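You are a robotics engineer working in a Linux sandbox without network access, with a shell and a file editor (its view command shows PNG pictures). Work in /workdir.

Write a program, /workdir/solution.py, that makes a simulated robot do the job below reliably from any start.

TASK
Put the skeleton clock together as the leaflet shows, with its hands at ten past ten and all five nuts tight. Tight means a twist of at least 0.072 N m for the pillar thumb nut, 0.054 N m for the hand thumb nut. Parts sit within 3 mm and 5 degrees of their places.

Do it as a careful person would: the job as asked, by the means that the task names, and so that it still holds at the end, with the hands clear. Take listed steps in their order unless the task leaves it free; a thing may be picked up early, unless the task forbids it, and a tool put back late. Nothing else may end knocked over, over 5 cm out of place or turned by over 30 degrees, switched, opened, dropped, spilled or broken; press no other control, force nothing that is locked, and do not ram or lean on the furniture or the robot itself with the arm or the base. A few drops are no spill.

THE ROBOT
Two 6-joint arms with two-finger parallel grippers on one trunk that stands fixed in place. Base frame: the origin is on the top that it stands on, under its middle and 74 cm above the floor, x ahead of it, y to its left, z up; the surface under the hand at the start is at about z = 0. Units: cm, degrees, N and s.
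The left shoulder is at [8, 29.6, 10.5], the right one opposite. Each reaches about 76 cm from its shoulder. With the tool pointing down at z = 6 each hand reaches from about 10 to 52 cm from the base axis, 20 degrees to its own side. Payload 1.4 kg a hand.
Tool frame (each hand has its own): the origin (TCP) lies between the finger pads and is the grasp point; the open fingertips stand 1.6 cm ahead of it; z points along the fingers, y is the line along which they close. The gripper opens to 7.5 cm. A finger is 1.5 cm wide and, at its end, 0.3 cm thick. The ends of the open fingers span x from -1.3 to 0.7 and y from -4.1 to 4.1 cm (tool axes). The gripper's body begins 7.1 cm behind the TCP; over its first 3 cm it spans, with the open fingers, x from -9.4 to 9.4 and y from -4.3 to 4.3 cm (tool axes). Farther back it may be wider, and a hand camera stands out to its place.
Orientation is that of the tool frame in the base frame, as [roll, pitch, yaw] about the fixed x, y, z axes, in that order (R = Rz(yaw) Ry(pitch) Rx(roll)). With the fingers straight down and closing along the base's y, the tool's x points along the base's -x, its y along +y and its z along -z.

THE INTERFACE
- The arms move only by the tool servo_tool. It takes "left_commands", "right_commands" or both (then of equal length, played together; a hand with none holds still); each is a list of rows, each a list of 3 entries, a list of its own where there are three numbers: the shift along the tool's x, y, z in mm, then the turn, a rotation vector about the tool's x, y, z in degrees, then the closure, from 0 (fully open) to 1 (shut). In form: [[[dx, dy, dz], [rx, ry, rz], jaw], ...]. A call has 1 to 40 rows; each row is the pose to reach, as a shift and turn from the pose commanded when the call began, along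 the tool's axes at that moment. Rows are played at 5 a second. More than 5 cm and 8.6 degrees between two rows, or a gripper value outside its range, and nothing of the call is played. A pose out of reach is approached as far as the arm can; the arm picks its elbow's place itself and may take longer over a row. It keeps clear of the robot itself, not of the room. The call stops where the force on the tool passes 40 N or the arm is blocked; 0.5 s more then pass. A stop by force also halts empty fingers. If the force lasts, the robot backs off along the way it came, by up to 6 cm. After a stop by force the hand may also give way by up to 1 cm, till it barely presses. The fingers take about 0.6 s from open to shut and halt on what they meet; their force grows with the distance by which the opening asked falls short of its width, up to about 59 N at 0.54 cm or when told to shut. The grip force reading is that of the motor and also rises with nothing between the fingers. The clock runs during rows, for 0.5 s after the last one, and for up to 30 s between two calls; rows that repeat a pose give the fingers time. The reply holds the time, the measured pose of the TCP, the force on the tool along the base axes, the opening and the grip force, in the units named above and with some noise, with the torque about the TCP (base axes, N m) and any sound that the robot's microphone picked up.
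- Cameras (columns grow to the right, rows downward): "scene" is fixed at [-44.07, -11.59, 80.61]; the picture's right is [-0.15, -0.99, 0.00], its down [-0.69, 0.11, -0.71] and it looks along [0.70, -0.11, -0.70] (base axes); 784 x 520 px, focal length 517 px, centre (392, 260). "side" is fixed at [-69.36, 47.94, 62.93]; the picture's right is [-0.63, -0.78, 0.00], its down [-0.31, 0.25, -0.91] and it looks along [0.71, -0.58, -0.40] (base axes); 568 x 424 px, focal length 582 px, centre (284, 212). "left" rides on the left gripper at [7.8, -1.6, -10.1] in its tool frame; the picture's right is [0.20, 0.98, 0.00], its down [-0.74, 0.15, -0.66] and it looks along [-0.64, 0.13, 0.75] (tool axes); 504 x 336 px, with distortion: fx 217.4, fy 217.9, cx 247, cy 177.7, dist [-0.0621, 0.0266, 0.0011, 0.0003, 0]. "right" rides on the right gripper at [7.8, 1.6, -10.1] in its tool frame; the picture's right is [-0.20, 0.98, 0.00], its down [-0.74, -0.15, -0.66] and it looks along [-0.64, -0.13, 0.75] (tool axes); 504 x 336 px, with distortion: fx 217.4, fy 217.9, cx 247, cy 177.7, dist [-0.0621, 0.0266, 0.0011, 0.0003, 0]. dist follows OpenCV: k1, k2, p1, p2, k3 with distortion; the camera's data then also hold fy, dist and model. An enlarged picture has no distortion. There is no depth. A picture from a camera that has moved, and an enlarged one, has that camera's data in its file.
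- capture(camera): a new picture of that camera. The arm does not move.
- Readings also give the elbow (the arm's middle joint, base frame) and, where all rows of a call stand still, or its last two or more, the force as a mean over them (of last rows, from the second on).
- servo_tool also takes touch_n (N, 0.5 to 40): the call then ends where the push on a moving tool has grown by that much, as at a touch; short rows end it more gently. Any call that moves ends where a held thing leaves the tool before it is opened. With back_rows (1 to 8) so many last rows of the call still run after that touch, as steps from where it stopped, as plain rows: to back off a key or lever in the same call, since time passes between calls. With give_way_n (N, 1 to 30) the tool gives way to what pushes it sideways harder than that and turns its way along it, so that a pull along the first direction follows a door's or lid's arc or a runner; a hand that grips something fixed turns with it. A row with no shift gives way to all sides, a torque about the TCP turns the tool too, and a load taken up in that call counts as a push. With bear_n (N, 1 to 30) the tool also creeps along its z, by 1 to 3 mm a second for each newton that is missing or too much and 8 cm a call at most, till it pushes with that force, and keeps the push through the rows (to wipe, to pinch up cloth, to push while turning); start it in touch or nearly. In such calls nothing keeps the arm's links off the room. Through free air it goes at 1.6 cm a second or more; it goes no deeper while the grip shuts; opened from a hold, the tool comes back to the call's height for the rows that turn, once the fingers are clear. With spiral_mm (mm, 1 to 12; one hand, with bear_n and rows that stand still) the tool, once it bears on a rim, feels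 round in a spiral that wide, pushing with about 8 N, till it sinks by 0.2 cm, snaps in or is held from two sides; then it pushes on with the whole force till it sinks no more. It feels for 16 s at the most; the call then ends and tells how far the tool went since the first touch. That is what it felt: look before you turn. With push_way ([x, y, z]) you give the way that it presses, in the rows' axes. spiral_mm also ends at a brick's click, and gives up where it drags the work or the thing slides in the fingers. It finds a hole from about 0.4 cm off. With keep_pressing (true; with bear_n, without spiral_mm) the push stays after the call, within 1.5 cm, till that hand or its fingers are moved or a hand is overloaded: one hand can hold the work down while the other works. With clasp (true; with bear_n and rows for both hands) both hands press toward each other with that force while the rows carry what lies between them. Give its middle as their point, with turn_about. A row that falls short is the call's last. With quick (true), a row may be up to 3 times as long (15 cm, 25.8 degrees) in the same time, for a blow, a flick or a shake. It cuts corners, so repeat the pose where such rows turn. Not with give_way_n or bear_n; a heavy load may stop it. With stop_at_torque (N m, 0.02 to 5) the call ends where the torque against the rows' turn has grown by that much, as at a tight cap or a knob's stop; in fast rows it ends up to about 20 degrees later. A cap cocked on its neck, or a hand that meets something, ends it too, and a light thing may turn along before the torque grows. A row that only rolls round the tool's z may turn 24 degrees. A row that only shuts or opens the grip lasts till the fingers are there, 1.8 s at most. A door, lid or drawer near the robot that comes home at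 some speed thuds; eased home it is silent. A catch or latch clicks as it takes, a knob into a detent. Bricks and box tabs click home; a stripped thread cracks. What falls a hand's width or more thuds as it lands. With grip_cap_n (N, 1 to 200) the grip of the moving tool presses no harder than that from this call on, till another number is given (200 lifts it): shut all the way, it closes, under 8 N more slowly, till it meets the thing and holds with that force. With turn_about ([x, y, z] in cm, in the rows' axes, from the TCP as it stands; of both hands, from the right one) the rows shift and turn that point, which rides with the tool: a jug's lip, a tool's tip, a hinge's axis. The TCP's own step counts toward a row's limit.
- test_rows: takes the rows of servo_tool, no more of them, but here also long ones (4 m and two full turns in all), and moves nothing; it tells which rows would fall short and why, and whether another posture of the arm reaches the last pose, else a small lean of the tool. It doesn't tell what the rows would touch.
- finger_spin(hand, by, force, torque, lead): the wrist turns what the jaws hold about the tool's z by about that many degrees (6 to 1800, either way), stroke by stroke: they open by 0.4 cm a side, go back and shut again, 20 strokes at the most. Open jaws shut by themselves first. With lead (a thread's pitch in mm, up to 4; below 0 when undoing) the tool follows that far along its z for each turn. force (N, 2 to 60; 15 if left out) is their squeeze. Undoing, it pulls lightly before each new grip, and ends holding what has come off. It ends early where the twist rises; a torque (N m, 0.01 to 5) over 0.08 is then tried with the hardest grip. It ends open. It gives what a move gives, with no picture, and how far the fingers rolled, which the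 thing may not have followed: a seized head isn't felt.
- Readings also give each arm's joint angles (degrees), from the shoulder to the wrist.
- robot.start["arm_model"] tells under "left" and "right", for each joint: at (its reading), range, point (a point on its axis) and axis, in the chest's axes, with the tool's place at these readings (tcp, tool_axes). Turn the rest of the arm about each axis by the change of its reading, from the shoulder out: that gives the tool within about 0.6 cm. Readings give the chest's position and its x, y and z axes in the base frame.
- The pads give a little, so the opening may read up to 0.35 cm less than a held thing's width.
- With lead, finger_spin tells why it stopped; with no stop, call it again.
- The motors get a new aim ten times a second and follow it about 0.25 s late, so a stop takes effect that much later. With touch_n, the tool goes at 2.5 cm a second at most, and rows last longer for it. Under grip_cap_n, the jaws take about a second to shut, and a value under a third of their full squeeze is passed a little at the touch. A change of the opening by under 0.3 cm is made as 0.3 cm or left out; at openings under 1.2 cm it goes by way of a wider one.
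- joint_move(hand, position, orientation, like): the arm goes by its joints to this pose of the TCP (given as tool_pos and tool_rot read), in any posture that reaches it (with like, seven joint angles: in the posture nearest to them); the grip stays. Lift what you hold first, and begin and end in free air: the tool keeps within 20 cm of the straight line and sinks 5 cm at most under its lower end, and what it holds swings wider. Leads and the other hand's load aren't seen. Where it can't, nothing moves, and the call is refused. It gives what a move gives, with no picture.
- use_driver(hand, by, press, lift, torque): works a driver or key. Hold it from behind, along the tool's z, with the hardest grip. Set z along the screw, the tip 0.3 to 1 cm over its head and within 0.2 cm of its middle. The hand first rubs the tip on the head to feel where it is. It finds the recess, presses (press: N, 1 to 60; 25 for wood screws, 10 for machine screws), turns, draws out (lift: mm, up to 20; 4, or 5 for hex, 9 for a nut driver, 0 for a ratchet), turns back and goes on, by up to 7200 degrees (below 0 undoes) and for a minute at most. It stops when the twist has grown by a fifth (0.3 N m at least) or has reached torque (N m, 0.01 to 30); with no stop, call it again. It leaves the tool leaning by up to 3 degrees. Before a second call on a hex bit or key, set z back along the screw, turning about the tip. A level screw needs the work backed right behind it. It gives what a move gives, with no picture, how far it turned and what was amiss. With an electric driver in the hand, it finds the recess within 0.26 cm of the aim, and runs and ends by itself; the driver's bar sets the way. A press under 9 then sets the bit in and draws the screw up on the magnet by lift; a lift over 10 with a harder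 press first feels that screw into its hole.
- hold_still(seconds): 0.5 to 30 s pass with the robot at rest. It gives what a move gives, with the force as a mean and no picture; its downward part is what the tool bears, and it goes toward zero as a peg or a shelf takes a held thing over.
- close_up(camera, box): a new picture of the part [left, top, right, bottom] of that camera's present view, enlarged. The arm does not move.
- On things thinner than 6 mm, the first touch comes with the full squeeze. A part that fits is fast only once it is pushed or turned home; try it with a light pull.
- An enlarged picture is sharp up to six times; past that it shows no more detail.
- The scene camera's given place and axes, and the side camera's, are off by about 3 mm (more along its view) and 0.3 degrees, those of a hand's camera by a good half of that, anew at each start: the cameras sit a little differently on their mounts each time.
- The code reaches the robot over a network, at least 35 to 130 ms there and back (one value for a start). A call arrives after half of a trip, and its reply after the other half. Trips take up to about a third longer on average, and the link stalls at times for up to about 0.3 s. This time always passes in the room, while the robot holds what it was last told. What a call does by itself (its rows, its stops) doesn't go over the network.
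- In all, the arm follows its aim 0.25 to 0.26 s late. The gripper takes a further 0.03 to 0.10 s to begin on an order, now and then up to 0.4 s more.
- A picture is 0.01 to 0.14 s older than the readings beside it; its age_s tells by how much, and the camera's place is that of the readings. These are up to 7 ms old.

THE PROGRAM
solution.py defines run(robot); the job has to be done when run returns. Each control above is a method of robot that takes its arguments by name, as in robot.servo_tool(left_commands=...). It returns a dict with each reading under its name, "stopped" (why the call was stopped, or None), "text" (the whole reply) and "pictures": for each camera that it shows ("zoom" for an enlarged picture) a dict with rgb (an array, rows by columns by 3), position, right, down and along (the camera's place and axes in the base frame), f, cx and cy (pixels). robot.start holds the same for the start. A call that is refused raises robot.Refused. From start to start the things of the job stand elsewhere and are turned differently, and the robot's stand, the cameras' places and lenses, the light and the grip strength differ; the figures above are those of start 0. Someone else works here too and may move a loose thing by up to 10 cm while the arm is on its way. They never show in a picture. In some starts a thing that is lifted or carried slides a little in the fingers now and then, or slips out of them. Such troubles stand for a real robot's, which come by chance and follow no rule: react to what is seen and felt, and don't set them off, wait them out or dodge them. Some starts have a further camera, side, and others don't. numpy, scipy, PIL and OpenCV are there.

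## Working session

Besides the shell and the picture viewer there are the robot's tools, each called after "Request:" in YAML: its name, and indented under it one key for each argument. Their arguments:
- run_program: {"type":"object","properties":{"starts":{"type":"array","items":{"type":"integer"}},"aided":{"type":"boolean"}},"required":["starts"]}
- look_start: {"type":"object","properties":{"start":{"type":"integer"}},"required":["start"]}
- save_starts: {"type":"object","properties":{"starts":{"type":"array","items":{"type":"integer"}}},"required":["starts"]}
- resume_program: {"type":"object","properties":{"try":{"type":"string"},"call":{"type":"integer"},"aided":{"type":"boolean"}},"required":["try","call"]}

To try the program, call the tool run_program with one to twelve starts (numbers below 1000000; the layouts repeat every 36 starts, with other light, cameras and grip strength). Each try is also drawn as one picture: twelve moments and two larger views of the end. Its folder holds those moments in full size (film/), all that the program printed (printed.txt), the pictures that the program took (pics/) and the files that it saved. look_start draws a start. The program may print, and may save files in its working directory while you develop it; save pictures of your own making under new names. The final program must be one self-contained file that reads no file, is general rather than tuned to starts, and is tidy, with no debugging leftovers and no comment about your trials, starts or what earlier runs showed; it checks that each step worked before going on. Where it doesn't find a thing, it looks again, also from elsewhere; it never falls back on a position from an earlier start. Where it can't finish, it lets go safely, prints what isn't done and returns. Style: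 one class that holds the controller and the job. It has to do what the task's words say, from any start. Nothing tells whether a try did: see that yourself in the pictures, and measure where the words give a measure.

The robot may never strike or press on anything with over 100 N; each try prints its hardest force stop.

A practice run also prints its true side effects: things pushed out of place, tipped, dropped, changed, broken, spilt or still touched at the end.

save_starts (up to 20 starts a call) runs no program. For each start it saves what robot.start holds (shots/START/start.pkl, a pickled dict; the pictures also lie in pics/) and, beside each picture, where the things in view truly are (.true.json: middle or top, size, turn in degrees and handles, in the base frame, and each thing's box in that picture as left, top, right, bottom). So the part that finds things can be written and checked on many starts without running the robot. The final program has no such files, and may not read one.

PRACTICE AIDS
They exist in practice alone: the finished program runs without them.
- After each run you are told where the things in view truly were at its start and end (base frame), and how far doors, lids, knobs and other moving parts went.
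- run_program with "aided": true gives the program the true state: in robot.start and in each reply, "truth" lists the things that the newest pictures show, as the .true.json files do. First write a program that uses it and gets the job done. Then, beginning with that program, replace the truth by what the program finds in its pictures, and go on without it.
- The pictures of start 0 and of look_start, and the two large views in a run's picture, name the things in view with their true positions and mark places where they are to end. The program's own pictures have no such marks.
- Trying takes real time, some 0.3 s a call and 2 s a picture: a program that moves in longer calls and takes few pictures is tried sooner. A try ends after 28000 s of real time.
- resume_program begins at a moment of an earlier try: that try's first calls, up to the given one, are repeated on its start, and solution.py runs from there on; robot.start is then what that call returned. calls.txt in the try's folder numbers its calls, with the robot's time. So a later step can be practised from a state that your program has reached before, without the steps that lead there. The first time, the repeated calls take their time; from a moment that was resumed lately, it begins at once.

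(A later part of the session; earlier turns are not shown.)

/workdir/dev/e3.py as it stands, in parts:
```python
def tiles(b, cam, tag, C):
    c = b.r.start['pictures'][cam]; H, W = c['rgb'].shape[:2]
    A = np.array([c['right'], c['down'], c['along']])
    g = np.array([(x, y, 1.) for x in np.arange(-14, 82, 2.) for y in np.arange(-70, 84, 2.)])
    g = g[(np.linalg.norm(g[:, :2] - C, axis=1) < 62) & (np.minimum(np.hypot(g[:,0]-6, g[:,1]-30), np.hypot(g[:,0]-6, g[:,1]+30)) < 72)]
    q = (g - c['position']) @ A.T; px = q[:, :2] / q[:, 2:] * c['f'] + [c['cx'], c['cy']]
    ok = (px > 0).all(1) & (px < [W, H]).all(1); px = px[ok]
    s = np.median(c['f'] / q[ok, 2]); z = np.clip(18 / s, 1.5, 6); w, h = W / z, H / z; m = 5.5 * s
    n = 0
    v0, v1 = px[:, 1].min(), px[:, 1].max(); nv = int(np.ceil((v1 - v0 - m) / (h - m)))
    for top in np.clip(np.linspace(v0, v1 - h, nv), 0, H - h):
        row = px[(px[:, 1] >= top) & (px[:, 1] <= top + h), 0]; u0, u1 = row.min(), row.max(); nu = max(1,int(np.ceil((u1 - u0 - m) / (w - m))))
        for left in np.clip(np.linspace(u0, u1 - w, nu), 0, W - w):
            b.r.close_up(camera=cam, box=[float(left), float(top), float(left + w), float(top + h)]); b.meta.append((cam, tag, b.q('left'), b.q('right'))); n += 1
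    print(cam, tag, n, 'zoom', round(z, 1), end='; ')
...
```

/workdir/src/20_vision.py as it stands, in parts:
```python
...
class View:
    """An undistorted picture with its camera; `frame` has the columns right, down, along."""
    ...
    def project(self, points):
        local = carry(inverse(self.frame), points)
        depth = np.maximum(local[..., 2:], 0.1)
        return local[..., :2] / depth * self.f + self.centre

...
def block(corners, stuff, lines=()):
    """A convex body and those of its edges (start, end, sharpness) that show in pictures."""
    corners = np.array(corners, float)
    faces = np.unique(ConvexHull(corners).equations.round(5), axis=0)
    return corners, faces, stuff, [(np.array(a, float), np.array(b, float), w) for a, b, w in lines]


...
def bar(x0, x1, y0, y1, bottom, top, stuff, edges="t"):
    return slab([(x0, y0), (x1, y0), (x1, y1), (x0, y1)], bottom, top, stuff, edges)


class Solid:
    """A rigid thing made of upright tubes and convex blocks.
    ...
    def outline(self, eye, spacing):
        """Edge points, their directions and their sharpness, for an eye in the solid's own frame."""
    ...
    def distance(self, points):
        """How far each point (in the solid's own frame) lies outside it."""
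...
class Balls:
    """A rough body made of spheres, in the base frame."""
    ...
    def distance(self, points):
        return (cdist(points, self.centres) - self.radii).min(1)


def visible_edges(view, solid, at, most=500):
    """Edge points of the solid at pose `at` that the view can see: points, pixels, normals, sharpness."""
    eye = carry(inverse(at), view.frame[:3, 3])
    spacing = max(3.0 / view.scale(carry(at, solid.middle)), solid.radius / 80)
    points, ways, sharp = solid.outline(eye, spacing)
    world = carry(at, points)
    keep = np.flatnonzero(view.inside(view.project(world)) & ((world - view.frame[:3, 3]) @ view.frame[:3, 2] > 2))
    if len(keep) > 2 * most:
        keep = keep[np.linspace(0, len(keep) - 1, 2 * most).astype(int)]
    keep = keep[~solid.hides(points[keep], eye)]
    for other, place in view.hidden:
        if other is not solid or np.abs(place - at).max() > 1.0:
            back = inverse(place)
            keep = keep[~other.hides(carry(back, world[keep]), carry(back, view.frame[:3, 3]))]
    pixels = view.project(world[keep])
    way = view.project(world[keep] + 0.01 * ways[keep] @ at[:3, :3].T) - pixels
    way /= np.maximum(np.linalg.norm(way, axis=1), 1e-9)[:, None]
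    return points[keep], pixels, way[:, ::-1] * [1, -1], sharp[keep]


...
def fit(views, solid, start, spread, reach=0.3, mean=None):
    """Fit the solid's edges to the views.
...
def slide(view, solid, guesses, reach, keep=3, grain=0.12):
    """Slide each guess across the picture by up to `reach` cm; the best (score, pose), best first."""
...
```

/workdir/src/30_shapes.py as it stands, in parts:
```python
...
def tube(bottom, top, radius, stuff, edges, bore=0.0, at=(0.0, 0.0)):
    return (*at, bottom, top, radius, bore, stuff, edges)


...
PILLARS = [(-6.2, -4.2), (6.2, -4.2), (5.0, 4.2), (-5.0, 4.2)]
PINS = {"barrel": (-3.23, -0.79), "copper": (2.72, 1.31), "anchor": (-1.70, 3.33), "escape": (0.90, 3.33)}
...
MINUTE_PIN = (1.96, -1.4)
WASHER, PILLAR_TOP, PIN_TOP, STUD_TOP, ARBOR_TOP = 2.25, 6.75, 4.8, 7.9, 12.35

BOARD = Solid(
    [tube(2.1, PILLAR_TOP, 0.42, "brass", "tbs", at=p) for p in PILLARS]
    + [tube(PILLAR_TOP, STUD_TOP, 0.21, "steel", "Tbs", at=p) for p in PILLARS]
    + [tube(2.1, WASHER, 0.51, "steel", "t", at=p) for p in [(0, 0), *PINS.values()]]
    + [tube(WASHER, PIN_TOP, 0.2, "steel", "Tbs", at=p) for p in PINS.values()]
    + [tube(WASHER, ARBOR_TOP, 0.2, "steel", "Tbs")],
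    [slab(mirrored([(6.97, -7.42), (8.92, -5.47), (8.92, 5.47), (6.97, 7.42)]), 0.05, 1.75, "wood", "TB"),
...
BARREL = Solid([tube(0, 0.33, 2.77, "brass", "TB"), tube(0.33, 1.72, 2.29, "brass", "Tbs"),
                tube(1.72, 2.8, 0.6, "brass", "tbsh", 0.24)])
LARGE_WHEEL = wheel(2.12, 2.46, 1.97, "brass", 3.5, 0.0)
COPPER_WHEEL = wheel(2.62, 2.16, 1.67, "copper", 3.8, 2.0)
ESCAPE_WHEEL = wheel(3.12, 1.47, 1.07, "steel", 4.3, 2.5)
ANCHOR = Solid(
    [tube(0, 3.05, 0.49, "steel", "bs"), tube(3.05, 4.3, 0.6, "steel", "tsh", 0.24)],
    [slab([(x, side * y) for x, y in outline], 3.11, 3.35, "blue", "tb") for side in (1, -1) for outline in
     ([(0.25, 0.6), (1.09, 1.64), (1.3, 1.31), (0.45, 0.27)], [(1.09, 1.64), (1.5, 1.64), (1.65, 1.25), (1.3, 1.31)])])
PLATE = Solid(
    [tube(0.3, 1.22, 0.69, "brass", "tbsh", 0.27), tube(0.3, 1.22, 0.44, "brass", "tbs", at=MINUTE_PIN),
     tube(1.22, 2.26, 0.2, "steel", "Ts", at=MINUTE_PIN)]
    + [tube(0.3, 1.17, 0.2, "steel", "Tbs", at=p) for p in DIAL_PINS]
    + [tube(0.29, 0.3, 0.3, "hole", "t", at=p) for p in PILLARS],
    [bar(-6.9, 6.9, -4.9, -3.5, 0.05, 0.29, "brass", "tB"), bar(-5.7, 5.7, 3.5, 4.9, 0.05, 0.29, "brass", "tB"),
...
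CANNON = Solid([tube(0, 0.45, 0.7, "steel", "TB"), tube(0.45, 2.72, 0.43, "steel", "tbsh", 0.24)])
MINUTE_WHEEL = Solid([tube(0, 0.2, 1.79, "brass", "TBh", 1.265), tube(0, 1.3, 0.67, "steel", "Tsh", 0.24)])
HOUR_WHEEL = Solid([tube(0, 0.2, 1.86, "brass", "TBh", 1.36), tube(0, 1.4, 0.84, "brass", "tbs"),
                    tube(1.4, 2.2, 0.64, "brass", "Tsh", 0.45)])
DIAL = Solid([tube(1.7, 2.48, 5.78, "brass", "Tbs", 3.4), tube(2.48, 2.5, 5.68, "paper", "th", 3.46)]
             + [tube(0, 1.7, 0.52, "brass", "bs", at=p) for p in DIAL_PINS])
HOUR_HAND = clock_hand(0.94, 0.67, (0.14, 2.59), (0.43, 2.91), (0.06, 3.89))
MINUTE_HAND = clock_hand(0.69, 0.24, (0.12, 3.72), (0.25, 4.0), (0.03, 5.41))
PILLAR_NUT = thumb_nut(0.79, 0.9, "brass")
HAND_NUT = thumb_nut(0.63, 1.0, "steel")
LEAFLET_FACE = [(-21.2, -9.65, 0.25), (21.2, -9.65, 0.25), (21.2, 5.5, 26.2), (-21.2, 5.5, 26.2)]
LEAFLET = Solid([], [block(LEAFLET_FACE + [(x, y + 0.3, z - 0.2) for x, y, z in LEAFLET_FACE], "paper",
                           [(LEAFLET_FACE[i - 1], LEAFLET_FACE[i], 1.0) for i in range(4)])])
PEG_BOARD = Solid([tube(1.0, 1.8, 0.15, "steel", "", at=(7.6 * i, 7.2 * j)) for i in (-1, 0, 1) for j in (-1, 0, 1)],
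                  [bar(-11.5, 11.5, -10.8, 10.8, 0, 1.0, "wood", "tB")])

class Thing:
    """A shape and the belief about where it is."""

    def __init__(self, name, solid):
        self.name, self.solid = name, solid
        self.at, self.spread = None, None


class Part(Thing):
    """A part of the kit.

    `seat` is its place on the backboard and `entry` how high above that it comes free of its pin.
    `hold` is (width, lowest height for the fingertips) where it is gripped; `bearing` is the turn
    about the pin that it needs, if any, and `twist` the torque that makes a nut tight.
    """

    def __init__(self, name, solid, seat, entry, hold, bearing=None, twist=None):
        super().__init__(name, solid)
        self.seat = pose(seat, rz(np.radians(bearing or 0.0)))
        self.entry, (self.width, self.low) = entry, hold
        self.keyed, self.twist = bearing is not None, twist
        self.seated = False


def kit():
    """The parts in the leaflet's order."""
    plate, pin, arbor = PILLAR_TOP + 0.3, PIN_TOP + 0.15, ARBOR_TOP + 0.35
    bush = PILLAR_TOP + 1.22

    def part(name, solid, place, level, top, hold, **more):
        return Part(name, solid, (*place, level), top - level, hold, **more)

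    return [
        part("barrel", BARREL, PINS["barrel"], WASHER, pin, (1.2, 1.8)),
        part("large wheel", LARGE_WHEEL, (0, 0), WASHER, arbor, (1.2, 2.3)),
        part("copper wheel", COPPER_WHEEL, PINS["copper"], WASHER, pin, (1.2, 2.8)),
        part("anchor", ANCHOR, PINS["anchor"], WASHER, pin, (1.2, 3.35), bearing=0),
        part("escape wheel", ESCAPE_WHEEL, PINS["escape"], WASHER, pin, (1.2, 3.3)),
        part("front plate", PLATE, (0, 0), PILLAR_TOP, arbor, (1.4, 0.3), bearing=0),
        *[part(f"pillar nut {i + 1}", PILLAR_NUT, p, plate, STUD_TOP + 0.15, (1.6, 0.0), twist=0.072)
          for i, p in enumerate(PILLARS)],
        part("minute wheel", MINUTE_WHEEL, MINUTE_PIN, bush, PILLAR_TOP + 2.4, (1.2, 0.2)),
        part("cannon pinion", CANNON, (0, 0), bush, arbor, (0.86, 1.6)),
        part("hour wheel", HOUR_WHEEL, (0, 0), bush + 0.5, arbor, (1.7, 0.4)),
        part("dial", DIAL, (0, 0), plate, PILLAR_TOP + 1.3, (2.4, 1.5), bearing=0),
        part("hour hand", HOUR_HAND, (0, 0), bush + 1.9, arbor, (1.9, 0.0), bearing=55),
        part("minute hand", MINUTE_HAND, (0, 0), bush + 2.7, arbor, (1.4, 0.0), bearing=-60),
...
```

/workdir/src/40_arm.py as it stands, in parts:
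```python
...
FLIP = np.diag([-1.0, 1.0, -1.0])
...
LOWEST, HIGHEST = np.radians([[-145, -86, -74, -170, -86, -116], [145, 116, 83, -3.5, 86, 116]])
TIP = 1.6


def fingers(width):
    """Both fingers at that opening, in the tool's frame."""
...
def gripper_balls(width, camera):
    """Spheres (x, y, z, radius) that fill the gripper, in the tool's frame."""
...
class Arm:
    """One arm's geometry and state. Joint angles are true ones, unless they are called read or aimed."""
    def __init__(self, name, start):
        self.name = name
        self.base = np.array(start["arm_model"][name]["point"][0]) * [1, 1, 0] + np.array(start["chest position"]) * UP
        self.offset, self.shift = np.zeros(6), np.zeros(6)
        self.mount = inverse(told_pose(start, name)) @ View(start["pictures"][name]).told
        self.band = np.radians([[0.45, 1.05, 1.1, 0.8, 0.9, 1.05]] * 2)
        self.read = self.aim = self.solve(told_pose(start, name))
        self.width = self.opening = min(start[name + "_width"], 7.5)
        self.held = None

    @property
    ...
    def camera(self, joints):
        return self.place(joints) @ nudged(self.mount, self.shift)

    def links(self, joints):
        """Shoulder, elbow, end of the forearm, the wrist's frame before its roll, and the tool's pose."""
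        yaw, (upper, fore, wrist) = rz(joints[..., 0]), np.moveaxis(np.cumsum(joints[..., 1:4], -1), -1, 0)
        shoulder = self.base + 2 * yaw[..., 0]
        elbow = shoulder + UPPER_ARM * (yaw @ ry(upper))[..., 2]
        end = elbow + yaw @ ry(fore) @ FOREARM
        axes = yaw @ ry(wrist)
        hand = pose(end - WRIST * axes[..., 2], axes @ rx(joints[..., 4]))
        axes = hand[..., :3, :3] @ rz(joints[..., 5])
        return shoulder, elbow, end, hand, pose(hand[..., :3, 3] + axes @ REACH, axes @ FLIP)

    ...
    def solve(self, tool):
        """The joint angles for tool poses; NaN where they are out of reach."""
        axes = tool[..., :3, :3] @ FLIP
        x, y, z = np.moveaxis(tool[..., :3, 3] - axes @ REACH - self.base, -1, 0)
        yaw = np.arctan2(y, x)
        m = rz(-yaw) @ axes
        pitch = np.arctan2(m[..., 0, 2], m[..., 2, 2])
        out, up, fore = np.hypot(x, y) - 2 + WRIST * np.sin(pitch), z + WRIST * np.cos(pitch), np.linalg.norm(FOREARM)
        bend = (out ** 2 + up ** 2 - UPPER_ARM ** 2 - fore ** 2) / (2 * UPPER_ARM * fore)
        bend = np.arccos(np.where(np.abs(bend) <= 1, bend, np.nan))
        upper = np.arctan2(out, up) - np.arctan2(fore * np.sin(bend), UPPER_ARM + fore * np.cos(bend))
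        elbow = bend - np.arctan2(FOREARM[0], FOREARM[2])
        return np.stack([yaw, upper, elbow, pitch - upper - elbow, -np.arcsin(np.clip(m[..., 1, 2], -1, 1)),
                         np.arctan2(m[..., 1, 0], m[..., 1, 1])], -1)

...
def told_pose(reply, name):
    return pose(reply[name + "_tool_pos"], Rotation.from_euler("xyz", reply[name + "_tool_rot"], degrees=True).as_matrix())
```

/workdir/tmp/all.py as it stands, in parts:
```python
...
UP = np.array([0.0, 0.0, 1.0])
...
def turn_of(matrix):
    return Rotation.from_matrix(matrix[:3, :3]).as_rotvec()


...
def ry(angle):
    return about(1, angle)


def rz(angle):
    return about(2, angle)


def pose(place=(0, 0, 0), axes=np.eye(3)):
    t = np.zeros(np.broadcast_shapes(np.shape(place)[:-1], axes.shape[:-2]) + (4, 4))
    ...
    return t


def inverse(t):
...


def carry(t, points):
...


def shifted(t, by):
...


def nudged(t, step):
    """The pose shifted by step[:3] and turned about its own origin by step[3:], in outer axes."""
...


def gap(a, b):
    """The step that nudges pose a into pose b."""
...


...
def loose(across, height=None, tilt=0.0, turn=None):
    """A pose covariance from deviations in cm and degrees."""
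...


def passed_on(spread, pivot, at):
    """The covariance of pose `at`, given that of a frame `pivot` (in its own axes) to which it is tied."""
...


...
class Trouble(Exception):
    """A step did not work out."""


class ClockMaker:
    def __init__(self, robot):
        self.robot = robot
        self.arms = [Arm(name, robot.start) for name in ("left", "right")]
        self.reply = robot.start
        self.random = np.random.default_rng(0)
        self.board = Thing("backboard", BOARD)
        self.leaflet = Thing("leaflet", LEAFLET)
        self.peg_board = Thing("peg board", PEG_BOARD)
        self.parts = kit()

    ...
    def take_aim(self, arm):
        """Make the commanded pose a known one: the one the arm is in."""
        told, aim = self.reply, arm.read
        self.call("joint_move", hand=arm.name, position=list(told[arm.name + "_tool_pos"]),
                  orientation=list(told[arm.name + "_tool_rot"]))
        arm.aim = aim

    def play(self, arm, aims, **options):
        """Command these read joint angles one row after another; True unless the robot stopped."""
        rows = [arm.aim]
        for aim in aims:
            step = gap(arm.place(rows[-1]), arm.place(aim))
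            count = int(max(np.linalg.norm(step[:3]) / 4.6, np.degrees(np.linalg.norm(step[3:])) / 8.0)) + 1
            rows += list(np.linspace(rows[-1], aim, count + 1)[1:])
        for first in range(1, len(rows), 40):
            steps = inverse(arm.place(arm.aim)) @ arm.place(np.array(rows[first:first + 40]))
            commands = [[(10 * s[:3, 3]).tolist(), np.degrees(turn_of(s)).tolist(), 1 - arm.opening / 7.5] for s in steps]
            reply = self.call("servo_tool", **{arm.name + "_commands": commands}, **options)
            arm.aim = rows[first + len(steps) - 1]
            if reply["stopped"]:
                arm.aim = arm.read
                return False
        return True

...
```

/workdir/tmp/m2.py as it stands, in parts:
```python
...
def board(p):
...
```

```bash
cd /workdir
python3 - <<'E'
import re
p='src/40_arm.py'; s=open(p).read()
s=s.replace("TIP = 1.6\n","TIP = 1.55\n")
s=s.replace('''        self.band = np.radians([[0.45, 1.05, 1.1, 0.8, 0.9, 1.05]] * 2)
        self.read = self.aim = self.solve(told_pose(start, name))
        self.width = self.opening = min(start[name + "_width"], 7.5)
        self.held = None
''','''        self.band = np.radians([[0.25, 0.9, 0.7, 0.7, 0.6, 0.65], [0.25, 1.15, 1.3, 0.6, 0.6, 0.65]])
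        self.read = self.aim = self.mark = self.solve(told_pose(start, name))
        self.way = np.ones(6)
        self.width = self.opening = min(start[name + "_width"], 7.5)
        self.held = self.grasp = self.goal = None
''')
s=s.replace('''    def links(self, joints):''','''    def sway(self, joints, at):
        """How a pose that is tied to the camera moves with each joint and with the camera's mount."""
        seen = inverse(self.camera(joints)) @ at
        cameras = [*self.camera(joints + 1e-4 * np.eye(6)),
                   *(self.place(joints) @ nudged(self.mount, self.shift + step) for step in 1e-4 * np.eye(6))]
        return np.array([gap(at, camera @ seen) for camera in cameras]).T / 1e-4

    def links(self, joints):''')
open(p,'w').write(s)

p='src/20_vision.py'; s=open(p).read()
s=s.replace('''    for other, place in view.hidden:
        if other is not solid or np.abs(place - at).max() > 1.0:
            back = inverse(place)
''','''    sight = carry(at, solid.middle) - view.frame[:3, 3]
    for other, place in view.hidden:
        off = carry(place, other.middle) - view.frame[:3, 3]
        if np.linalg.norm(off - sight * np.clip(off @ sight / (sight @ sight), 0, 1)) < other.radius + solid.radius:
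            back = inverse(place)
''')
open(p,'w').write(s)

p='src/30_shapes.py'; s=open(p).read()
s=s.replace('''[(LEAFLET_FACE[i - 1], LEAFLET_FACE[i], 1.0) for i in range(4)])])''','''[(LEAFLET_FACE[i - 1], LEAFLET_FACE[i], 1.0) for i in range(4)]),
                     block([(x, y, z) for x in (-20, 20) for y, z in ((-9, 0), (10, 0), (5.6, 25))], "paper")])''')
s=s.replace('''

class Thing:''','''ARM_BASE = Solid([tube(0, 14, 5.3, "robot", "")], [bar(-4, 4, -10.2, 10.2, 0, 0.6, "robot", "")])
CAMERA_POST = Balls(np.array([(0, 0, 1.0), (-11, 0, 66), *np.linspace((0, 0, 3), (-16, 0, 54), 20),
                              *np.linspace((-16, 0, 57), (-16, 0, 70), 5)]), np.array([6.5, 6] + [2.8] * 25))


class Thing:''')
s=s[:s.index('class Part(Thing):')]+'''class Part(Thing):
    """A part of the kit.

    `seat` is its place on the backboard, and `gates` are the heights above that at which it meets a
    pin or pipe. `hold` is the width where it is gripped and the lowest height for the fingertips.
    `bearing` is the turn about its pin that it needs, if any; `twist` is what makes a nut tight.
    """

    def __init__(self, name, solid, place, level, tops, hold, bearing=None, twist=None):
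        super().__init__(name, solid)
        self.seat = pose((*place, level), rz(np.radians(bearing or 0.0)))
        self.gates, (self.width, self.low) = [top - level for top in tops], hold
        self.keyed, self.twist = bearing is not None, twist
        self.seated = False
        self.points = solid.outline(np.array([30.0, 0, 30]), 1.0)[0]


def kit():
    """The parts in the leaflet's order."""
    plate, bush = PILLAR_TOP + 0.3, PILLAR_TOP + 1.22
    return [
        Part("barrel", BARREL, PINS["barrel"], WASHER, [PIN_TOP], (1.2, 1.8)),
        Part("large wheel", LARGE_WHEEL, (0, 0), WASHER, [ARBOR_TOP], (1.2, 2.35)),
        Part("copper wheel", COPPER_WHEEL, PINS["copper"], WASHER, [PIN_TOP], (1.2, 2.85)),
        Part("anchor", ANCHOR, PINS["anchor"], WASHER, [PIN_TOP], (1.2, 3.35), bearing=0),
        Part("escape wheel", ESCAPE_WHEEL, PINS["escape"], WASHER, [PIN_TOP], (1.2, 3.35)),
        Part("front plate", PLATE, (0, 0), PILLAR_TOP, [ARBOR_TOP, STUD_TOP], (1.4, 0.3), bearing=0),
        *[Part(f"pillar nut {i + 1}", PILLAR_NUT, place, plate, [STUD_TOP], (1.6, 0.05), twist=0.072)
          for i, place in enumerate(PILLARS)],
        Part("minute wheel", MINUTE_WHEEL, MINUTE_PIN, bush, [PILLAR_TOP + 2.4], (1.2, 0.25)),
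        Part("cannon pinion", CANNON, (0, 0), bush, [ARBOR_TOP], (0.86, 1.5)),
        Part("hour wheel", HOUR_WHEEL, (0, 0), bush + 0.5, [ARBOR_TOP, bush + 2.7], (1.7, 0.4)),
        Part("dial", DIAL, (0, 0), plate, [PILLAR_TOP + 1.3], (2.4, 1.4), bearing=0),
        Part("hour hand", HOUR_HAND, (0, 0), bush + 1.9, [ARBOR_TOP, bush + 2.7], (1.9, 0.05), bearing=55),
        Part("minute hand", MINUTE_HAND, (0, 0), bush + 2.7, [ARBOR_TOP], (1.4, 0.05), bearing=-60),
        Part("hand nut", HAND_NUT, (0, 0), bush + 3.5, [ARBOR_TOP], (1.3, 0.05), twist=0.054),
    ]
'''
s=s.replace("6.75, 4.8, 7.9, 12.35","6.75, 4.95, 8.05, 12.7").replace('tube(PILLAR_TOP, STUD_TOP, 0.21','tube(PILLAR_TOP, STUD_TOP - 0.15, 0.21').replace('tube(WASHER, PIN_TOP, 0.2','tube(WASHER, PIN_TOP - 0.15, 0.2').replace('tube(WASHER, ARBOR_TOP, 0.2','tube(WASHER, ARBOR_TOP - 0.3, 0.2')
open(p,'w').write(s)
E
cat > src/50_control.py <<'E'


# ---------------------------------------------------------------- the controller and the job

PITCHES = np.radians([-55, -45, -35, -25, -12, 0, 8, 16, 24, 32, 40, 48, 56])
YAWS = np.radians(np.arange(0, 360, 15))
PLAY = np.radians(0.17)
FLOOR = 5.0


class Trouble(Exception):
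    """A step did not work out."""


class ClockMaker:
    def __init__(self, robot):
        self.robot, self.reply = robot, robot.start
        self.random = np.random.default_rng(0)
        self.arms = [Arm(name, robot.start) for name in ("left", "right")]
        self.lenses = {name: View(picture) for name, picture in robot.start["pictures"].items()}
        self.board = Thing("backboard", BOARD)
        self.leaflet = Thing("leaflet", LEAFLET)
        self.peg_board = Thing("peg board", PEG_BOARD)
        self.parts = kit()
        self.things = [self.board, self.leaflet, self.peg_board, *self.parts]
        self.walls = np.zeros((0, 4))
        arm_doubt = [*np.radians([1.5, 2, 2.5, 3, 3, 3]), 0.17, 0.17, 0.17, *np.radians([0.2] * 3)]
        self.doubt = np.diag(np.array(arm_doubt * 2 + [0.6, 0.6, 0.05, 0.001, 0.001, 0.02]) ** 2)

    # ------------------------------------------------------------ joint control

    def call(self, control, **arguments):
        self.reply = getattr(self.robot, control)(**arguments)
        for arm in self.arms:
            arm.read = arm.solve(told_pose(self.reply, arm.name))
            arm.width = self.reply[arm.name + "_width"]
            if arm.held:
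                arm.held.at = arm.tool @ arm.grasp
        return self.reply

    def take_aim(self, arm):
        """Make the commanded pose a known one: the one the arm is in."""
        told, aim = self.reply, arm.read
        self.call("joint_move", hand=arm.name, position=list(told[arm.name + "_tool_pos"]),
                  orientation=list(told[arm.name + "_tool_rot"]))
        arm.aim = arm.mark = aim

    def play(self, arm, aims, **options):
        """Command these read joint angles one row after another; True unless the robot stopped."""
        rows = [arm.aim]
        for aim in aims:
            step = gap(arm.place(rows[-1]), arm.place(aim))
            count = int(max(np.linalg.norm(step[:3]) / 4.6, np.degrees(np.linalg.norm(step[3:])) / 8.0)) + 1
            rows += list(np.linspace(rows[-1], aim, count + 1)[1:])
        for first in range(1, len(rows), 40):
            steps = inverse(arm.place(arm.aim)) @ arm.place(np.array(rows[first:first + 40]))
            commands = [[(10 * s[:3, 3]).tolist(), np.degrees(turn_of(s)).tolist(), 1 - arm.opening / 7.5] for s in steps]
            reply = self.call("servo_tool", **{arm.name + "_commands": commands}, **options)
            arm.aim = rows[first + len(steps) - 1]
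            if reply["stopped"] or "short" in reply["text"]:
                self.take_aim(arm)
                return False
        return True

    def follow(self, arm, path, **options):
        """Pass one set of joint angles a row, each joint's aim ahead of it by what its friction takes."""
        aims = []
        for read in np.array(path) - arm.offset:
            gain = (read - arm.mark) * arm.way
            turned = gain < -np.radians(0.08)
            arm.way, arm.mark = np.where(turned, -arm.way, arm.way), np.where(turned | (gain > 0), read, arm.mark)
            aims.append(read + np.where(arm.way > 0, arm.band[0], -arm.band[1]))
        arm.goal = arm.place(path[-1])
        return self.play(arm, np.clip(aims + aims[-1:], LOWEST - 0.025, HIGHEST + 0.025), **options)

    def paced(self, arm, route, pace):
        """Rows along the route of joint angles, about `pace` cm apart, easing in and out."""
        route = np.array(route)
        tools = arm.place(route)
        lengths = [max(np.linalg.norm(g[:3]), 28 * np.linalg.norm(g[3:]), 20 * np.abs(b - a).max(), 1e-6)
                   for g, a, b in zip(map(gap, tools, tools[1:]), route, route[1:])]
        marks = np.concatenate([[0], np.cumsum(lengths)])
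        count = int(marks[-1] / pace) + 3
        speeds = np.minimum(np.minimum(np.arange(1, count + 1) / 3, np.arange(count, 0, -1) / 3), 1)
        places = np.cumsum(speeds) / speeds.sum() * marks[-1]
        return list(np.stack([np.interp(places, marks, joint) for joint in route.T], 1))

    def line(self, arm, start, goal):
        """Joint angles along the straight way between two tool poses, as far as the arm reaches."""
        step = gap(start, goal)
        shares = np.linspace(0, 1, int(np.linalg.norm(step[:3]) / 0.5) + 2)
        route = arm.solve(np.array([nudged(start, share * step) for share in shares]))
        return route[:max(np.argmin([*(arm.slack(route) > -1.0), False]), 1)]

    def glide(self, arm, goal, pace=0.5, **options):
        """Go on in a straight line from the last goal."""
        return self.follow(arm, self.paced(arm, np.repeat(self.line(arm, arm.goal, goal), 2, 0), pace), **options)

    def stroke(self, arm, goal, rise=2.5):
        """Come down to the pose with every joint turning one way, so that friction holds each back repeatably."""
        route = self.line(arm, goal, shifted(goal, UP * rise))[::-1]
        if len(route) < 3:
            raise Trouble("out of reach")
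        way = np.where(route[-1] - route[-3] > -2e-4, 1, -1)
        extra = -way * np.maximum(np.radians([0.8, 1.1, 1.1, 1.4, 1.4, 1.4]) - way * (route[-1] - route[0]), 0)
        top = route[0] + extra
        rows = self.paced(arm, [arm.joints, top], 1.5) + [top]
        for left, aside in zip((0.97, 0.84, 0.68, 0.52, 0.36, 0.24, 0.12, 0), (0.9, 0.6, 0.3, 0.1, 0, 0, 0, 0)):
            rows.append([np.interp(1 - left, np.linspace(0, 1, len(route)), joint) for joint in route.T] + aside * extra)
        arm.mark = arm.read
        if not self.follow(arm, rows):
            raise Trouble("the arm was stopped on its way down")
        short = np.clip((route[-1] - arm.joints) * arm.way, -0.012, 0.012)
        arm.band = np.clip(arm.band + 0.8 * short * [arm.way > 0, arm.way < 0], -0.005, 0.04)

    def set_jaws(self, arm, opening, **options):
        arm.opening = min(opening, 7.5)
        self.play(arm, [arm.aim] * 2, **options)

    # ------------------------------------------------------------ keeping clear

    def bodies(self, skip=()):
        """Shape and pose of the known things and of the robot, but for those in `skip`."""
        found = [(thing.solid, thing.at) for thing in self.things if thing.at is not None and thing not in skip]
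        found += [(Balls(*arm.balls(arm.joints, arm.width)), np.eye(4)) for arm in self.arms if arm not in skip]
        return found + [(ARM_BASE, pose(arm.base * [1, 1, 0])) for arm in self.arms if arm not in skip] + [(CAMERA_POST, np.eye(4))]

    def clearance(self, arm, joints, width, floor=0.0, skip=(), laden=False):
        """For each set of joint angles, the least gap between the arm and anything else, up to 4 cm."""
        centres, radii = arm.balls(joints, width)
        own = np.linalg.norm(centres[:, :5, None] - centres[:, None, -5:], axis=3) - radii[:5, None] - radii[-5:]
        if laden and arm.held:
            load = carry(arm.place(joints) @ arm.grasp, arm.held.points)
            centres, radii = np.concatenate([load, centres], 1), np.concatenate([np.zeros(load.shape[1]), radii])
        radii = np.broadcast_to(radii, centres.shape[:2])
        room = np.minimum(centres[..., 2] - radii - floor, (centres @ self.walls[:, :3].T + self.walls[:, 3]).min(2, initial=9) - radii)
        on_base = ARM_BASE.distance(centres[:, :-10].reshape(-1, 3) - arm.base * [1, 1, 0]).reshape(len(joints), -1)
        room[:, :-10] = np.minimum(room[:, :-10], on_base - radii[:, :-10] - 1.0)
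        low, high = centres.min((0, 1)) - 10, centres.max((0, 1)) + 10
        for body, at in self.bodies([arm, arm.held, *skip]):
            middle = carry(at, body.middle)
            if np.linalg.norm(np.clip(middle, low, high) - middle) < body.radius:
                near = ((centres - middle) ** 2).sum(2) < (radii + body.radius + 4) ** 2
                if near.any():
                    room[near] = np.minimum(room[near], body.distance(carry(inverse(at), centres[near])) - radii[near])
        return np.minimum(np.minimum(room.min(1), own.min((1, 2))), 4.0)

    def route(self, arm, goal, margin):
        """Joint angles that lead to the goal clear of everything (two trees grown toward each other)."""
        ends = np.array([arm.joints, goal])
        width = max(arm.width, arm.opening)
        spare = self.clearance(arm, ends, width, FLOOR, laden=True) - 0.25
        scale = np.array([40, 40, 35, 25, 20, 10.0])

        def free(a, b):
            way = np.linspace(a, b, int(np.linalg.norm((b - a) * scale) / 1.5) + 2)
            away = np.linalg.norm((way[:, None] - ends) * scale, axis=2)
            need = np.minimum((spare + 0.12 * away).min(1), margin)
            return all((self.clearance(arm, way[part], width, FLOOR, laden=True) > need[part]).all()
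                       for part in (slice(2, None, 5), slice(None)) if len(way[part]))

        trees, path = [[(ends[0], None)], [(ends[1], None)]], list(ends) if free(*ends) else None
        for turn in range(1500):
            if path:
                break
            near = ends[0] + self.random.uniform() * (ends[1] - ends[0]) if turn % 3 else ends[turn % 2]
            sample = near + self.random.normal(size=6) * np.array([0.3, 0.3, 0.3, 0.35, 0.25, 0.3]) * self.random.uniform(0.2, 1 + turn / 150)
            sample = np.clip(sample, LOWEST + arm.offset + 0.02, HIGHEST + arm.offset - 0.02)
            joined = []
            for tree in trees:
                node = min(tree, key=lambda n: np.linalg.norm((n[0] - sample) * scale))
                if free(node[0], sample):
                    tree.append((sample, node))
                    joined.append(tree[-1])
            if len(joined) == 2:
                halves = [[], []]
                for half, node in zip(halves, joined):
                    while node:
                        half.append(node[0])
                        node = node[1]
                path = halves[0][::-1] + halves[1][1:]
        if not path:
            raise Trouble("no free way for the arm")
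        for _ in range(12 * (len(path) > 2)):
            i, j = sorted(self.random.choice(len(path) - 1, 2))
            a, b = (path[k] + self.random.uniform() * (path[k + 1] - path[k]) for k in (i, j))
            if i < j and free(a, b):
                path = path[:i + 1] + [a, b] + path[j + 1:]
        return path

    def travel(self, arm, goal, margin=2.0):
        for _ in range(3):
            path = self.route(arm, goal, margin)
            arm.mark = arm.read
            if self.follow(arm, self.paced(arm, path, 2.2 if arm.held else 3.2)):
                return
        raise Trouble("the arm was stopped on its way")

    def park(self, arm, margin=2.0):
        """Fold the arm up, turned outward as far as there is room."""
        side = np.sign(arm.base[1])
        poses = np.radians([[side * yaw, upper, 5, -15, 0, 0] for yaw in (60, 45, 30, 15, 0, -15) for upper in (-22, -35)])
        goal = poses[np.argmax(self.clearance(arm, poses, arm.width, FLOOR) - 0.02 * np.arange(len(poses)))]
        if np.abs(goal - arm.joints).max() > 0.1:
            self.travel(arm, goal, margin)
E
cat > src/60_look.py <<'E'

    # ------------------------------------------------------------ looking

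    def snap(self, camera, points, skip=(), margin=0.5):
        """An enlarged picture of these points, from a fixed camera (by name) or an arm's."""
        arm = camera if isinstance(camera, Arm) else None
        lens = self.lenses[arm.name if arm else camera]
        if arm:
            lens.frame = arm.camera(arm.joints)
        pixels = np.clip(lens.project(points), 0, lens.size)
        low, high = pixels.min(0), pixels.max(0)
        half = lens.size * np.clip(((high - low) / 2 + margin * lens.scale(np.mean(points, 0))).max(initial=0) / lens.size[1], 1 / 12, 0.5)
        half = lens.size * np.clip((((high - low) / 2 + margin * lens.scale(np.mean(points, 0))) / lens.size).max(), 1 / 12, 0.5)
        middle = np.clip((low + high) / 2, half, lens.size - half)
        reply = self.call("close_up", camera=arm.name if arm else camera, box=[*map(float, middle - half), *map(float, middle + half)])
        view = View(reply["pictures"]["zoom"], lens.frame)
        if arm:
            arm.read = arm.solve(view.told @ inverse(arm.mount))
            view.frame = arm.camera(arm.joints)
        view.hidden = self.bodies([arm, *skip]) + ([(fingers(arm.width), arm.tool)] if arm else [])
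        return view

    def doubt_of(self, arm, at):
        """The covariance of a pose as the arm's camera tells it, from the calibration and the joints' play."""
        first = 12 * self.arms.index(arm)
        sway = arm.sway(arm.joints, at)
        return sway @ (self.doubt[first:first + 12, first:first + 12] + np.diag([PLAY ** 2] * 6 + [0] * 6)) @ sway.T

    def learn(self, arm, miss, slope, noise):
        """A Kalman step for both arms' joint offsets and camera mounts and for the backboard's pose."""
        gain = self.doubt @ slope.T @ np.linalg.inv(slope @ self.doubt @ slope.T + noise)
        step = gain @ miss
        for one, change in zip(self.arms, step[:24].reshape(2, 12)):
            one.offset, one.shift = one.offset + change[:6], one.shift + change[6:]
        self.doubt = self.doubt - gain @ slope @ self.doubt
        self.place_board(nudged(self.board.at, step[24:]))

    def place_board(self, at):
        for part in self.parts:
            if part.seated:
                part.at = at @ inverse(self.board.at) @ part.at
        self.board.at = at

    def find(self, view, solid, at, spread, turns=(0.0,)):
        """The best fit (pose, covariance, share of edges found) near a pose that is known as `spread` says."""
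        middle = carry(at, solid.middle)
        reach = 3 * np.sqrt(np.linalg.eigvalsh(spread[:3, :3])[-1])
        guesses = [at]
        if reach > 0.45:
            grain = min(max(solid.radius / 25, 0.06), 0.25)
            guesses = [guess for _, guess in slide(view, solid, [at @ pose(axes=rz(turn)) for turn in turns], reach, grain=grain)]
            reach = 0.25 + 0.07 * solid.radius * (reach > 2)
        fits = [fit([view], solid, guess, spread, max(reach, 0.2), mean=at) for guess in guesses]
        return max(fits, key=lambda f: f[2], default=(at, spread, 0.0))

    def see_fingers(self, arm):
        """Learn how the camera sits from where it sees the fingertips."""
        solid = fingers(arm.width)
        view = self.snap(arm, carry(arm.tool, [(x, y, z) for x, z in ((0, 1.5), (-2, -2)) for y in (-2.5, 2.5)]))
        view.hidden = []
        seen, spread, found = self.find(view, solid, arm.tool, loose(0.2, tilt=0.4))
        if found > 0.4:
            slope, first = np.zeros((6, 30)), 12 * self.arms.index(arm)
            slope[:, first + 6:first + 12] = arm.sway(arm.joints, seen)[:, 6:]
            self.learn(arm, gap(seen, arm.tool), slope, 2 * spread + loose(0.02, tilt=1.0))
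        return found

    def see_board(self, arm):
        """The backboard's pose as the arm's camera sees it from here; the calibration learns from it."""
        spread = self.doubt_of(arm, self.board.at) + self.doubt[24:, 24:] * (np.trace(self.doubt[:24, :24]) > 0.1) + loose(0.06, tilt=0.1, turn=0.4)
        view = self.snap(arm, carry(self.board.at, BOARD.corners), [self.board], 3 * np.sqrt(spread.diagonal()[:3].max()))
        seen, spread, found = self.find(view, BOARD, self.board.at, spread, (0, -0.06, 0.06) if spread[5, 5] > 0.03 ** 2 else (0,))
        self.note("board", view, BOARD, seen, found, gap(self.board.at, seen))
        if found < 0.45:
            raise Trouble("the backboard is not where it was")
        relative = inverse(view.frame) @ seen
        slope, first = np.zeros((6, 30)), 12 * self.arms.index(arm)
        sway = arm.sway(arm.joints, seen)
        slope[:, first:first + 12], slope[:, 24:] = sway, -np.eye(6)
        self.doubt[24:, 24:] += loose(0.02, 0, 0, 0.1)
        self.doubt[first:first + 6, first:first + 6] += np.eye(6) * np.radians(0.03) ** 2
        noise = 4 * spread + loose(0.02, tilt=0.08) + PLAY ** 2 * sway[:, :6] @ sway[:, :6].T
        self.learn(arm, gap(seen, self.board.at), slope, noise)
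        return arm.camera(arm.joints) @ relative

    def outlooks(self, arm, target, distance, count, margin=3.0):
        """Joint angles, well apart, from which the arm's camera sees the target from about that far."""
        n = 3000
        joints = self.random.uniform(LOWEST + 0.08, HIGHEST - 0.08, (n, 6))
        toward = np.arctan2(*(target - arm.base)[1::-1])
        joints[:, 0], joints[:, 1], joints[:, 4:] = toward + joints[:, 0] / 4, self.random.uniform(-0.6, 1.0, n), joints[:, 4:] * [0.35, 0.45]
        joints[:, 2:4] = self.random.uniform([-1.0, -1.2], [0.8, -0.12], (n, 2))
        cameras = arm.camera(joints)
        local = np.einsum("nji,nj->ni", cameras[:, :3, :3], target - cameras[:, :3, 3])
        away = np.linalg.norm(local, axis=1)
        steep = (cameras[:, 2, 3] - target[2]) / away
        cost = 3 * np.abs(np.log(away / distance)) + 4 * np.maximum(0.7 - steep, 0) + 0.3 * np.abs(joints - arm.joints).max(1)
        good = (np.abs(local[:, 0]) < 0.55 * local[:, 2]) & (np.abs(local[:, 1] + 0.3 * local[:, 2]) < 0.17 * local[:, 2]) & (arm.slack(joints) > 3)
        order = np.flatnonzero(good)[np.argsort(cost[good])][:80]
        if len(order):
            order = order[self.clearance(arm, joints[order], arm.width, FLOOR, laden=True) > margin]
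        chosen = []
        for _ in range(min(count, len(order))):
            apart = np.min([np.linalg.norm(joints[order] - other, axis=1) for other in chosen] or [0 * order], 0)
            chosen.append(joints[order[np.argmax(1.5 * apart - cost[order])]])
        return chosen

    def calibrate(self, arm):
        """Learn the arm's joint offsets and its camera's place from a few views of the backboard."""
        self.set_jaws(arm, 3.0)
        for i, joints in enumerate(self.outlooks(arm, self.board.at[:3, 3] + 3 * UP, 27, 4, margin=3.9)):
            self.travel(arm, joints, 3.5 if i == 0 else 2.5)
            if i < 2:
                self.see_fingers(arm)
            self.see_board(arm)

    def see_part(self, arm, part):
        """Look at a loose part where it is believed to be; True if it is there."""
        spread = part.spread + self.doubt_of(arm, part.at)
        view = self.snap(arm, carry(part.at, part.solid.corners), [part], 0.3 + 3 * np.sqrt(spread.diagonal()[:3].max()))
        seen, spread, found = self.find(view, part.solid, part.at, spread)
        self.note(part.name, view, part.solid, seen, found, gap(part.at, seen))
        if found > 0.45:
            part.at, part.spread = seen, spread + loose(0.03, tilt=0.2)
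        return found > 0.45

    def see_held(self, arm, slack=0.1):
        """Look how the held part sits in the fingers."""
        part = arm.held
        view = self.snap(arm, carry(part.at, part.solid.corners), [part], 0.6)
        spread = passed_on(np.diag([slack, 0.03, slack, 0.012, 0.3 * slack, 0.2 * slack * part.keyed + 1e-3]) ** 2, arm.tool @ pose((0, 0, 1)), part.at)
        seen, _, found = self.find(view, part.solid, arm.tool @ arm.grasp, spread)
        self.note("held", view, part.solid, seen, found, gap(arm.tool @ arm.grasp, seen))
        if found < 0.4:
            raise Trouble(f"the {part.name} is not in the fingers as it should be")
        part.at, arm.grasp = seen, inverse(arm.tool) @ seen

    def note(self, *_):
        pass
E
sed -i '/max(initial=0) \/ lens.size\[1\]/d' src/60_look.py
cat > src/70_plan.py <<'E'

    # ------------------------------------------------------------ choosing grasps

    def holds(self, part):
        """Tool poses in the part's frame, by kind of hold and yaw, with a cost for each; NaN where the part is in the way."""
        pitches = np.zeros(1) if part.twist and False else PITCHES
        sides = [-4.6, 4.6] if part.solid is DIAL else [0.0]
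        pitch, side = (a.reshape(-1, 1) for a in np.meshgrid(pitches, sides))
        across = 0.06 + 0.3 * np.clip(pitch / 0.5, -1, 1)
        height = part.low + 0.12 + np.abs((np.where(pitch > 0, 0.66, -0.54) - across) * np.sin(pitch))
        tools = pose(height[..., None] * UP, rz(YAWS) @ ry(-pitch) @ FLIP) @ pose(np.stack([-across, side, 0 * side - TIP], -1))
        balls = gripper_balls(part.width + 0.5, (0, 0))
        room = part.solid.distance(carry(tools, balls[:, :3]).reshape(-1, 3)).reshape(*tools.shape[:2], -1) - balls[:, 3]
        cost = ((pitch - 0.25) / 0.6) ** 2 + np.where(room.min(2) > 0.0, 0, np.inf)
        return tools, cost, pitch[:, 0]

    def rate(self, arm, tools, rises, width, skip=None):
        """A cost for coming down to each tool pose past these heights; without `skip`, by reach alone."""
        joints = arm.solve(np.stack([shifted(tools, UP * rise) for rise in rises]))
        slack, low = arm.slack(joints).min(0), np.nan_to_num(joints[0])
        cost = (low[..., 4] / 0.9) ** 2 + (low[..., 5] / 1.6) ** 2 + np.maximum(-low[..., 2] - 0.5, 0) * 2 + 2 / np.maximum(slack, 1)
        good = slack > 1.0
        if skip is not None and good.any():
            room = self.clearance(arm, joints[:, good].reshape(-1, 6), width, -0.9, skip).reshape(len(rises), -1).min(0)
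            centres, radii = arm.balls(joints[0, good], width)
            touches = (centres[..., 2] - 1.2 * radii).min(1) < 0
            cost[good] += np.where((room > 0.15) & ~touches, 0.5 / np.maximum(room, 0.1), np.inf)
        return np.where(good, cost, np.inf)

    def plan(self, part):
        """The next move for the part: arm, hold at the pick, and its pose at the seat or at a place to regrasp it."""
        tools, cost, pitch = self.holds(part)
        wide, narrow = part.width + 2.0, part.width + 0.9
        seat = self.board.at @ part.seat
        rises = [0, *np.linspace(1.5, part.gates[0] + 1.6, 3)]
        picks = [self.rate(arm, part.at @ tools, [0, 2, 4.5], wide, [part]) + cost for arm in self.arms]
        seats = [self.rate(arm, seat @ tools, rises, narrow, [part]) + cost for arm in self.arms]
        if part.twist:
            seats = [np.where(pitch[:, None] == 0, np.max([np.roll(s, k, 1) for k in (-2, -1, 0, 1, 2)], 0), np.inf) for s in seats]

        def join(first, second):
            """Costs by turn of the part between two places, with the best kind of hold and yaw for each."""
            totals = np.array([first + np.roll(second, -turn, 1) for turn in range(len(YAWS))]).reshape(len(YAWS), -1)
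            return totals.min(1), totals.argmin(1)

        def best(arm, totals, choices, turn, at):
            return arm, tools.reshape(-1, 4, 4)[choices[turn]], at @ pose(axes=rz(YAWS[turn]))

        options = []
        for arm, pick, put in zip(self.arms, picks, seats):
            totals, choices = join(pick, put)
            turn = 0 if part.keyed else totals.argmin()
            options.append((totals[turn], *best(arm, totals, choices, turn, seat), True))
        direct = min(options, key=lambda o: o[0])
        if direct[0] < 9:
            return direct[1:]

        def via(spot, skip):
            at, found = pose(spot), []
            there = [self.rate(arm, at @ tools, [0, 2, 4.5], wide, skip) + cost for arm in self.arms]
            onward = np.min([join(put, again)[0] for put, again in zip(seats, there)], 0)
            onward = np.minimum(onward if part.keyed else onward.min(), 40 + np.linalg.norm(spot - seat[:3, 3]) / 2)
            for arm, pick, put in zip(self.arms, picks, there):
                totals, choices = join(pick, put)
                turn = (totals + onward).argmin()
                found.append(((totals + onward)[turn] + 2, *best(arm, totals, choices, turn, at), False))
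            return min(found, key=lambda o: o[0])

        spots = sorted(self.free_spots(part), key=lambda spot: via(spot, None)[0])
        chosen = min([direct] + [via(spot, [part]) for spot in spots[:8]], key=lambda o: o[0])
        if not np.isfinite(chosen[0]):
            raise Trouble(f"the {part.name} cannot be reached")
        return chosen[1:]

    def free_spots(self, part):
        """Places on the table with room for the part and the fingers."""
        grid = np.array([(x, y, 0.0) for x in np.arange(12, 58, 3.0) for y in np.arange(-51, 52, 3.0)])
        grid = grid[np.linalg.norm(grid - self.board.at[:3, 3], axis=1) < 48]
        room = (grid @ self.walls[:, :3].T + self.walls[:, 3]).min(1, initial=99) - 8
        for body, at in self.bodies([part, *self.arms]) + [(ARM_BASE, pose(arm.base * [1, 1, 0])) for arm in self.arms]:
            room = np.minimum(room, body.distance(carry(inverse(at), grid + UP * 0.5)))
        room = np.minimum(room, carry(inverse(self.leaflet.at), grid)[:, 1] + 62)
        room -= np.linalg.norm(part.solid.corners[:, :2], axis=1).max()
        spots = []
        for i in np.argsort(-np.minimum(room, 5) + 0.01 * np.linalg.norm(grid - self.board.at[:3, 3], axis=1)):
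            if room[i] > 1.5 and all(np.linalg.norm(grid[i] - spot) > 5 for spot in spots):
                spots.append(grid[i])
        return spots
E
sed -i '/pitches = np.zeros(1) if part.twist and False/d; s/np.meshgrid(pitches, sides)/np.meshgrid(PITCHES, sides)/' src/70_plan.py
python3 - <<'E'
import pickle
a=pickle.load(open('/workdir/tmp/allth.pkl','rb'))
for s in (3,5,6,7,33): print(s,[t for t in a[s] if t['tilt']>3])
r=pickle.load(open('/workdir/shots/4/start.pkl','rb')); print(r.keys())
E
grep -h -i -m3 "short" runs/*/printed.txt | cut -c1-400 | head -5; sed -n 1,6p runs/014_start29/calls.txt | cut -c1-300
```

```text
3 [{'name': 'mainspring barrel', 'centre': [43.1, 29.3, 2.2], 'size': [5.2, 5.2, 2.8], 'yaw': 163.0, 'tilt': 20, 'foot_top_z': [-0.3, 4.7], 'box': [76, 342, 123, 385]}]
5 [{'name': 'escape wheel', 'centre': [53.5, 27.4, 1.1], 'size': [2.8, 2.8, 4.3], 'yaw': -96.0, 'tilt': 74, 'foot_top_z': [-1.2, 3.3], 'box': [128, 281, 145, 297]}]
6 [{'name': 'cannon pinion', 'centre': [50.4, 8.4, 0.5], 'size': [1.3, 1.3, 2.7], 'yaw': 103.0, 'tilt': 95, 'foot_top_z': [-0.4, 1.5]}]
7 [{'name': 'hour wheel', 'centre': [24.1, 47.8, 1.7], 'size': [3.4, 3.4, 2.2], 'yaw': 45.0, 'tilt': 26, 'foot_top_z': [-0.3, 3.8], 'box': [86, 193, 104, 212]}]
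33 [{'name': 'copper clock wheel', 'centre': [8.7, 16.5, 1.4], 'size': [4.0, 4.0, 3.8], 'yaw': 52.0, 'tilt': 61, 'foot_top_z': [-2.0, 4.8]}, {'name': 'minute wheel', 'centre': [40.6, 39.9, 1.2], 'size': [3.2, 3.2, 1.3], 'yaw': 48.0, 'tilt': 20, 'foot_top_z': [-0.2, 2.6], 'box': [125, 360, 157, 388]}]
dict_keys(['stopped', 'text', 'time', 'left_tool_pos', 'left_tool_rot', 'left_ft_force', 'left_moment', 'left_width', 'left_finger_force', 'left_joint angles', 'left_elbow', 'right_tool_pos', 'right_tool_rot', 'right_ft_force', 'right_moment', 'right_width', 'right_finger_force', 'right_joint angles', 'right_elbow', 'chest position', 'chest axes', 'pictures', 'arm_model'])
0.7980074882507324 {'stopped': None, 'text': 'left hand would fall short: row 1 (row 1: joint 4 at its end (1 is at the shoulder); short by 13.0 cm and 0.0 degrees; no clear posture reaches the last pose from here)', 'left hand would fall short': 'row 1 (row 1: joint 4 at its end (1 is at the shoulder); short by 13.0 cm and 0.0 degrees; no clear posture reaches the last pose from here)', 'pictures
1 0 0 [18] [  0.  -4.  46. -42.  -0.   0.] : the arm would meet the robot's body; short by 1.1 cm and 1.0 degrees; no clear posture r
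1 20 0 [21] [  0. -18.  56. -59.  -0.   0.] : the arm would meet the robot's body; short by 3.8 cm and 2.0 degrees; no clear posture r
1 -15 0 [14] [  0.   3.  44. -32.  -0.   0.] : the arm would meet the robot's body; short by 2.7 cm and 4.0 degrees; no clear posture r
short [ 0.02  0.44  0.2  -0.12 -0.   -0.1 ] [0.17 0.19 0.18 0.19 0.15 0.23] mm [-0.16  0.15 -3.39] [1.13 1.22 1.69]
1 0.8 s joint_move
2 3.0 s servo_tool
3 5.2 s servo_tool
4 7.4 s servo_tool
5 9.7 s servo_tool
6 11.9 s servo_tool
```

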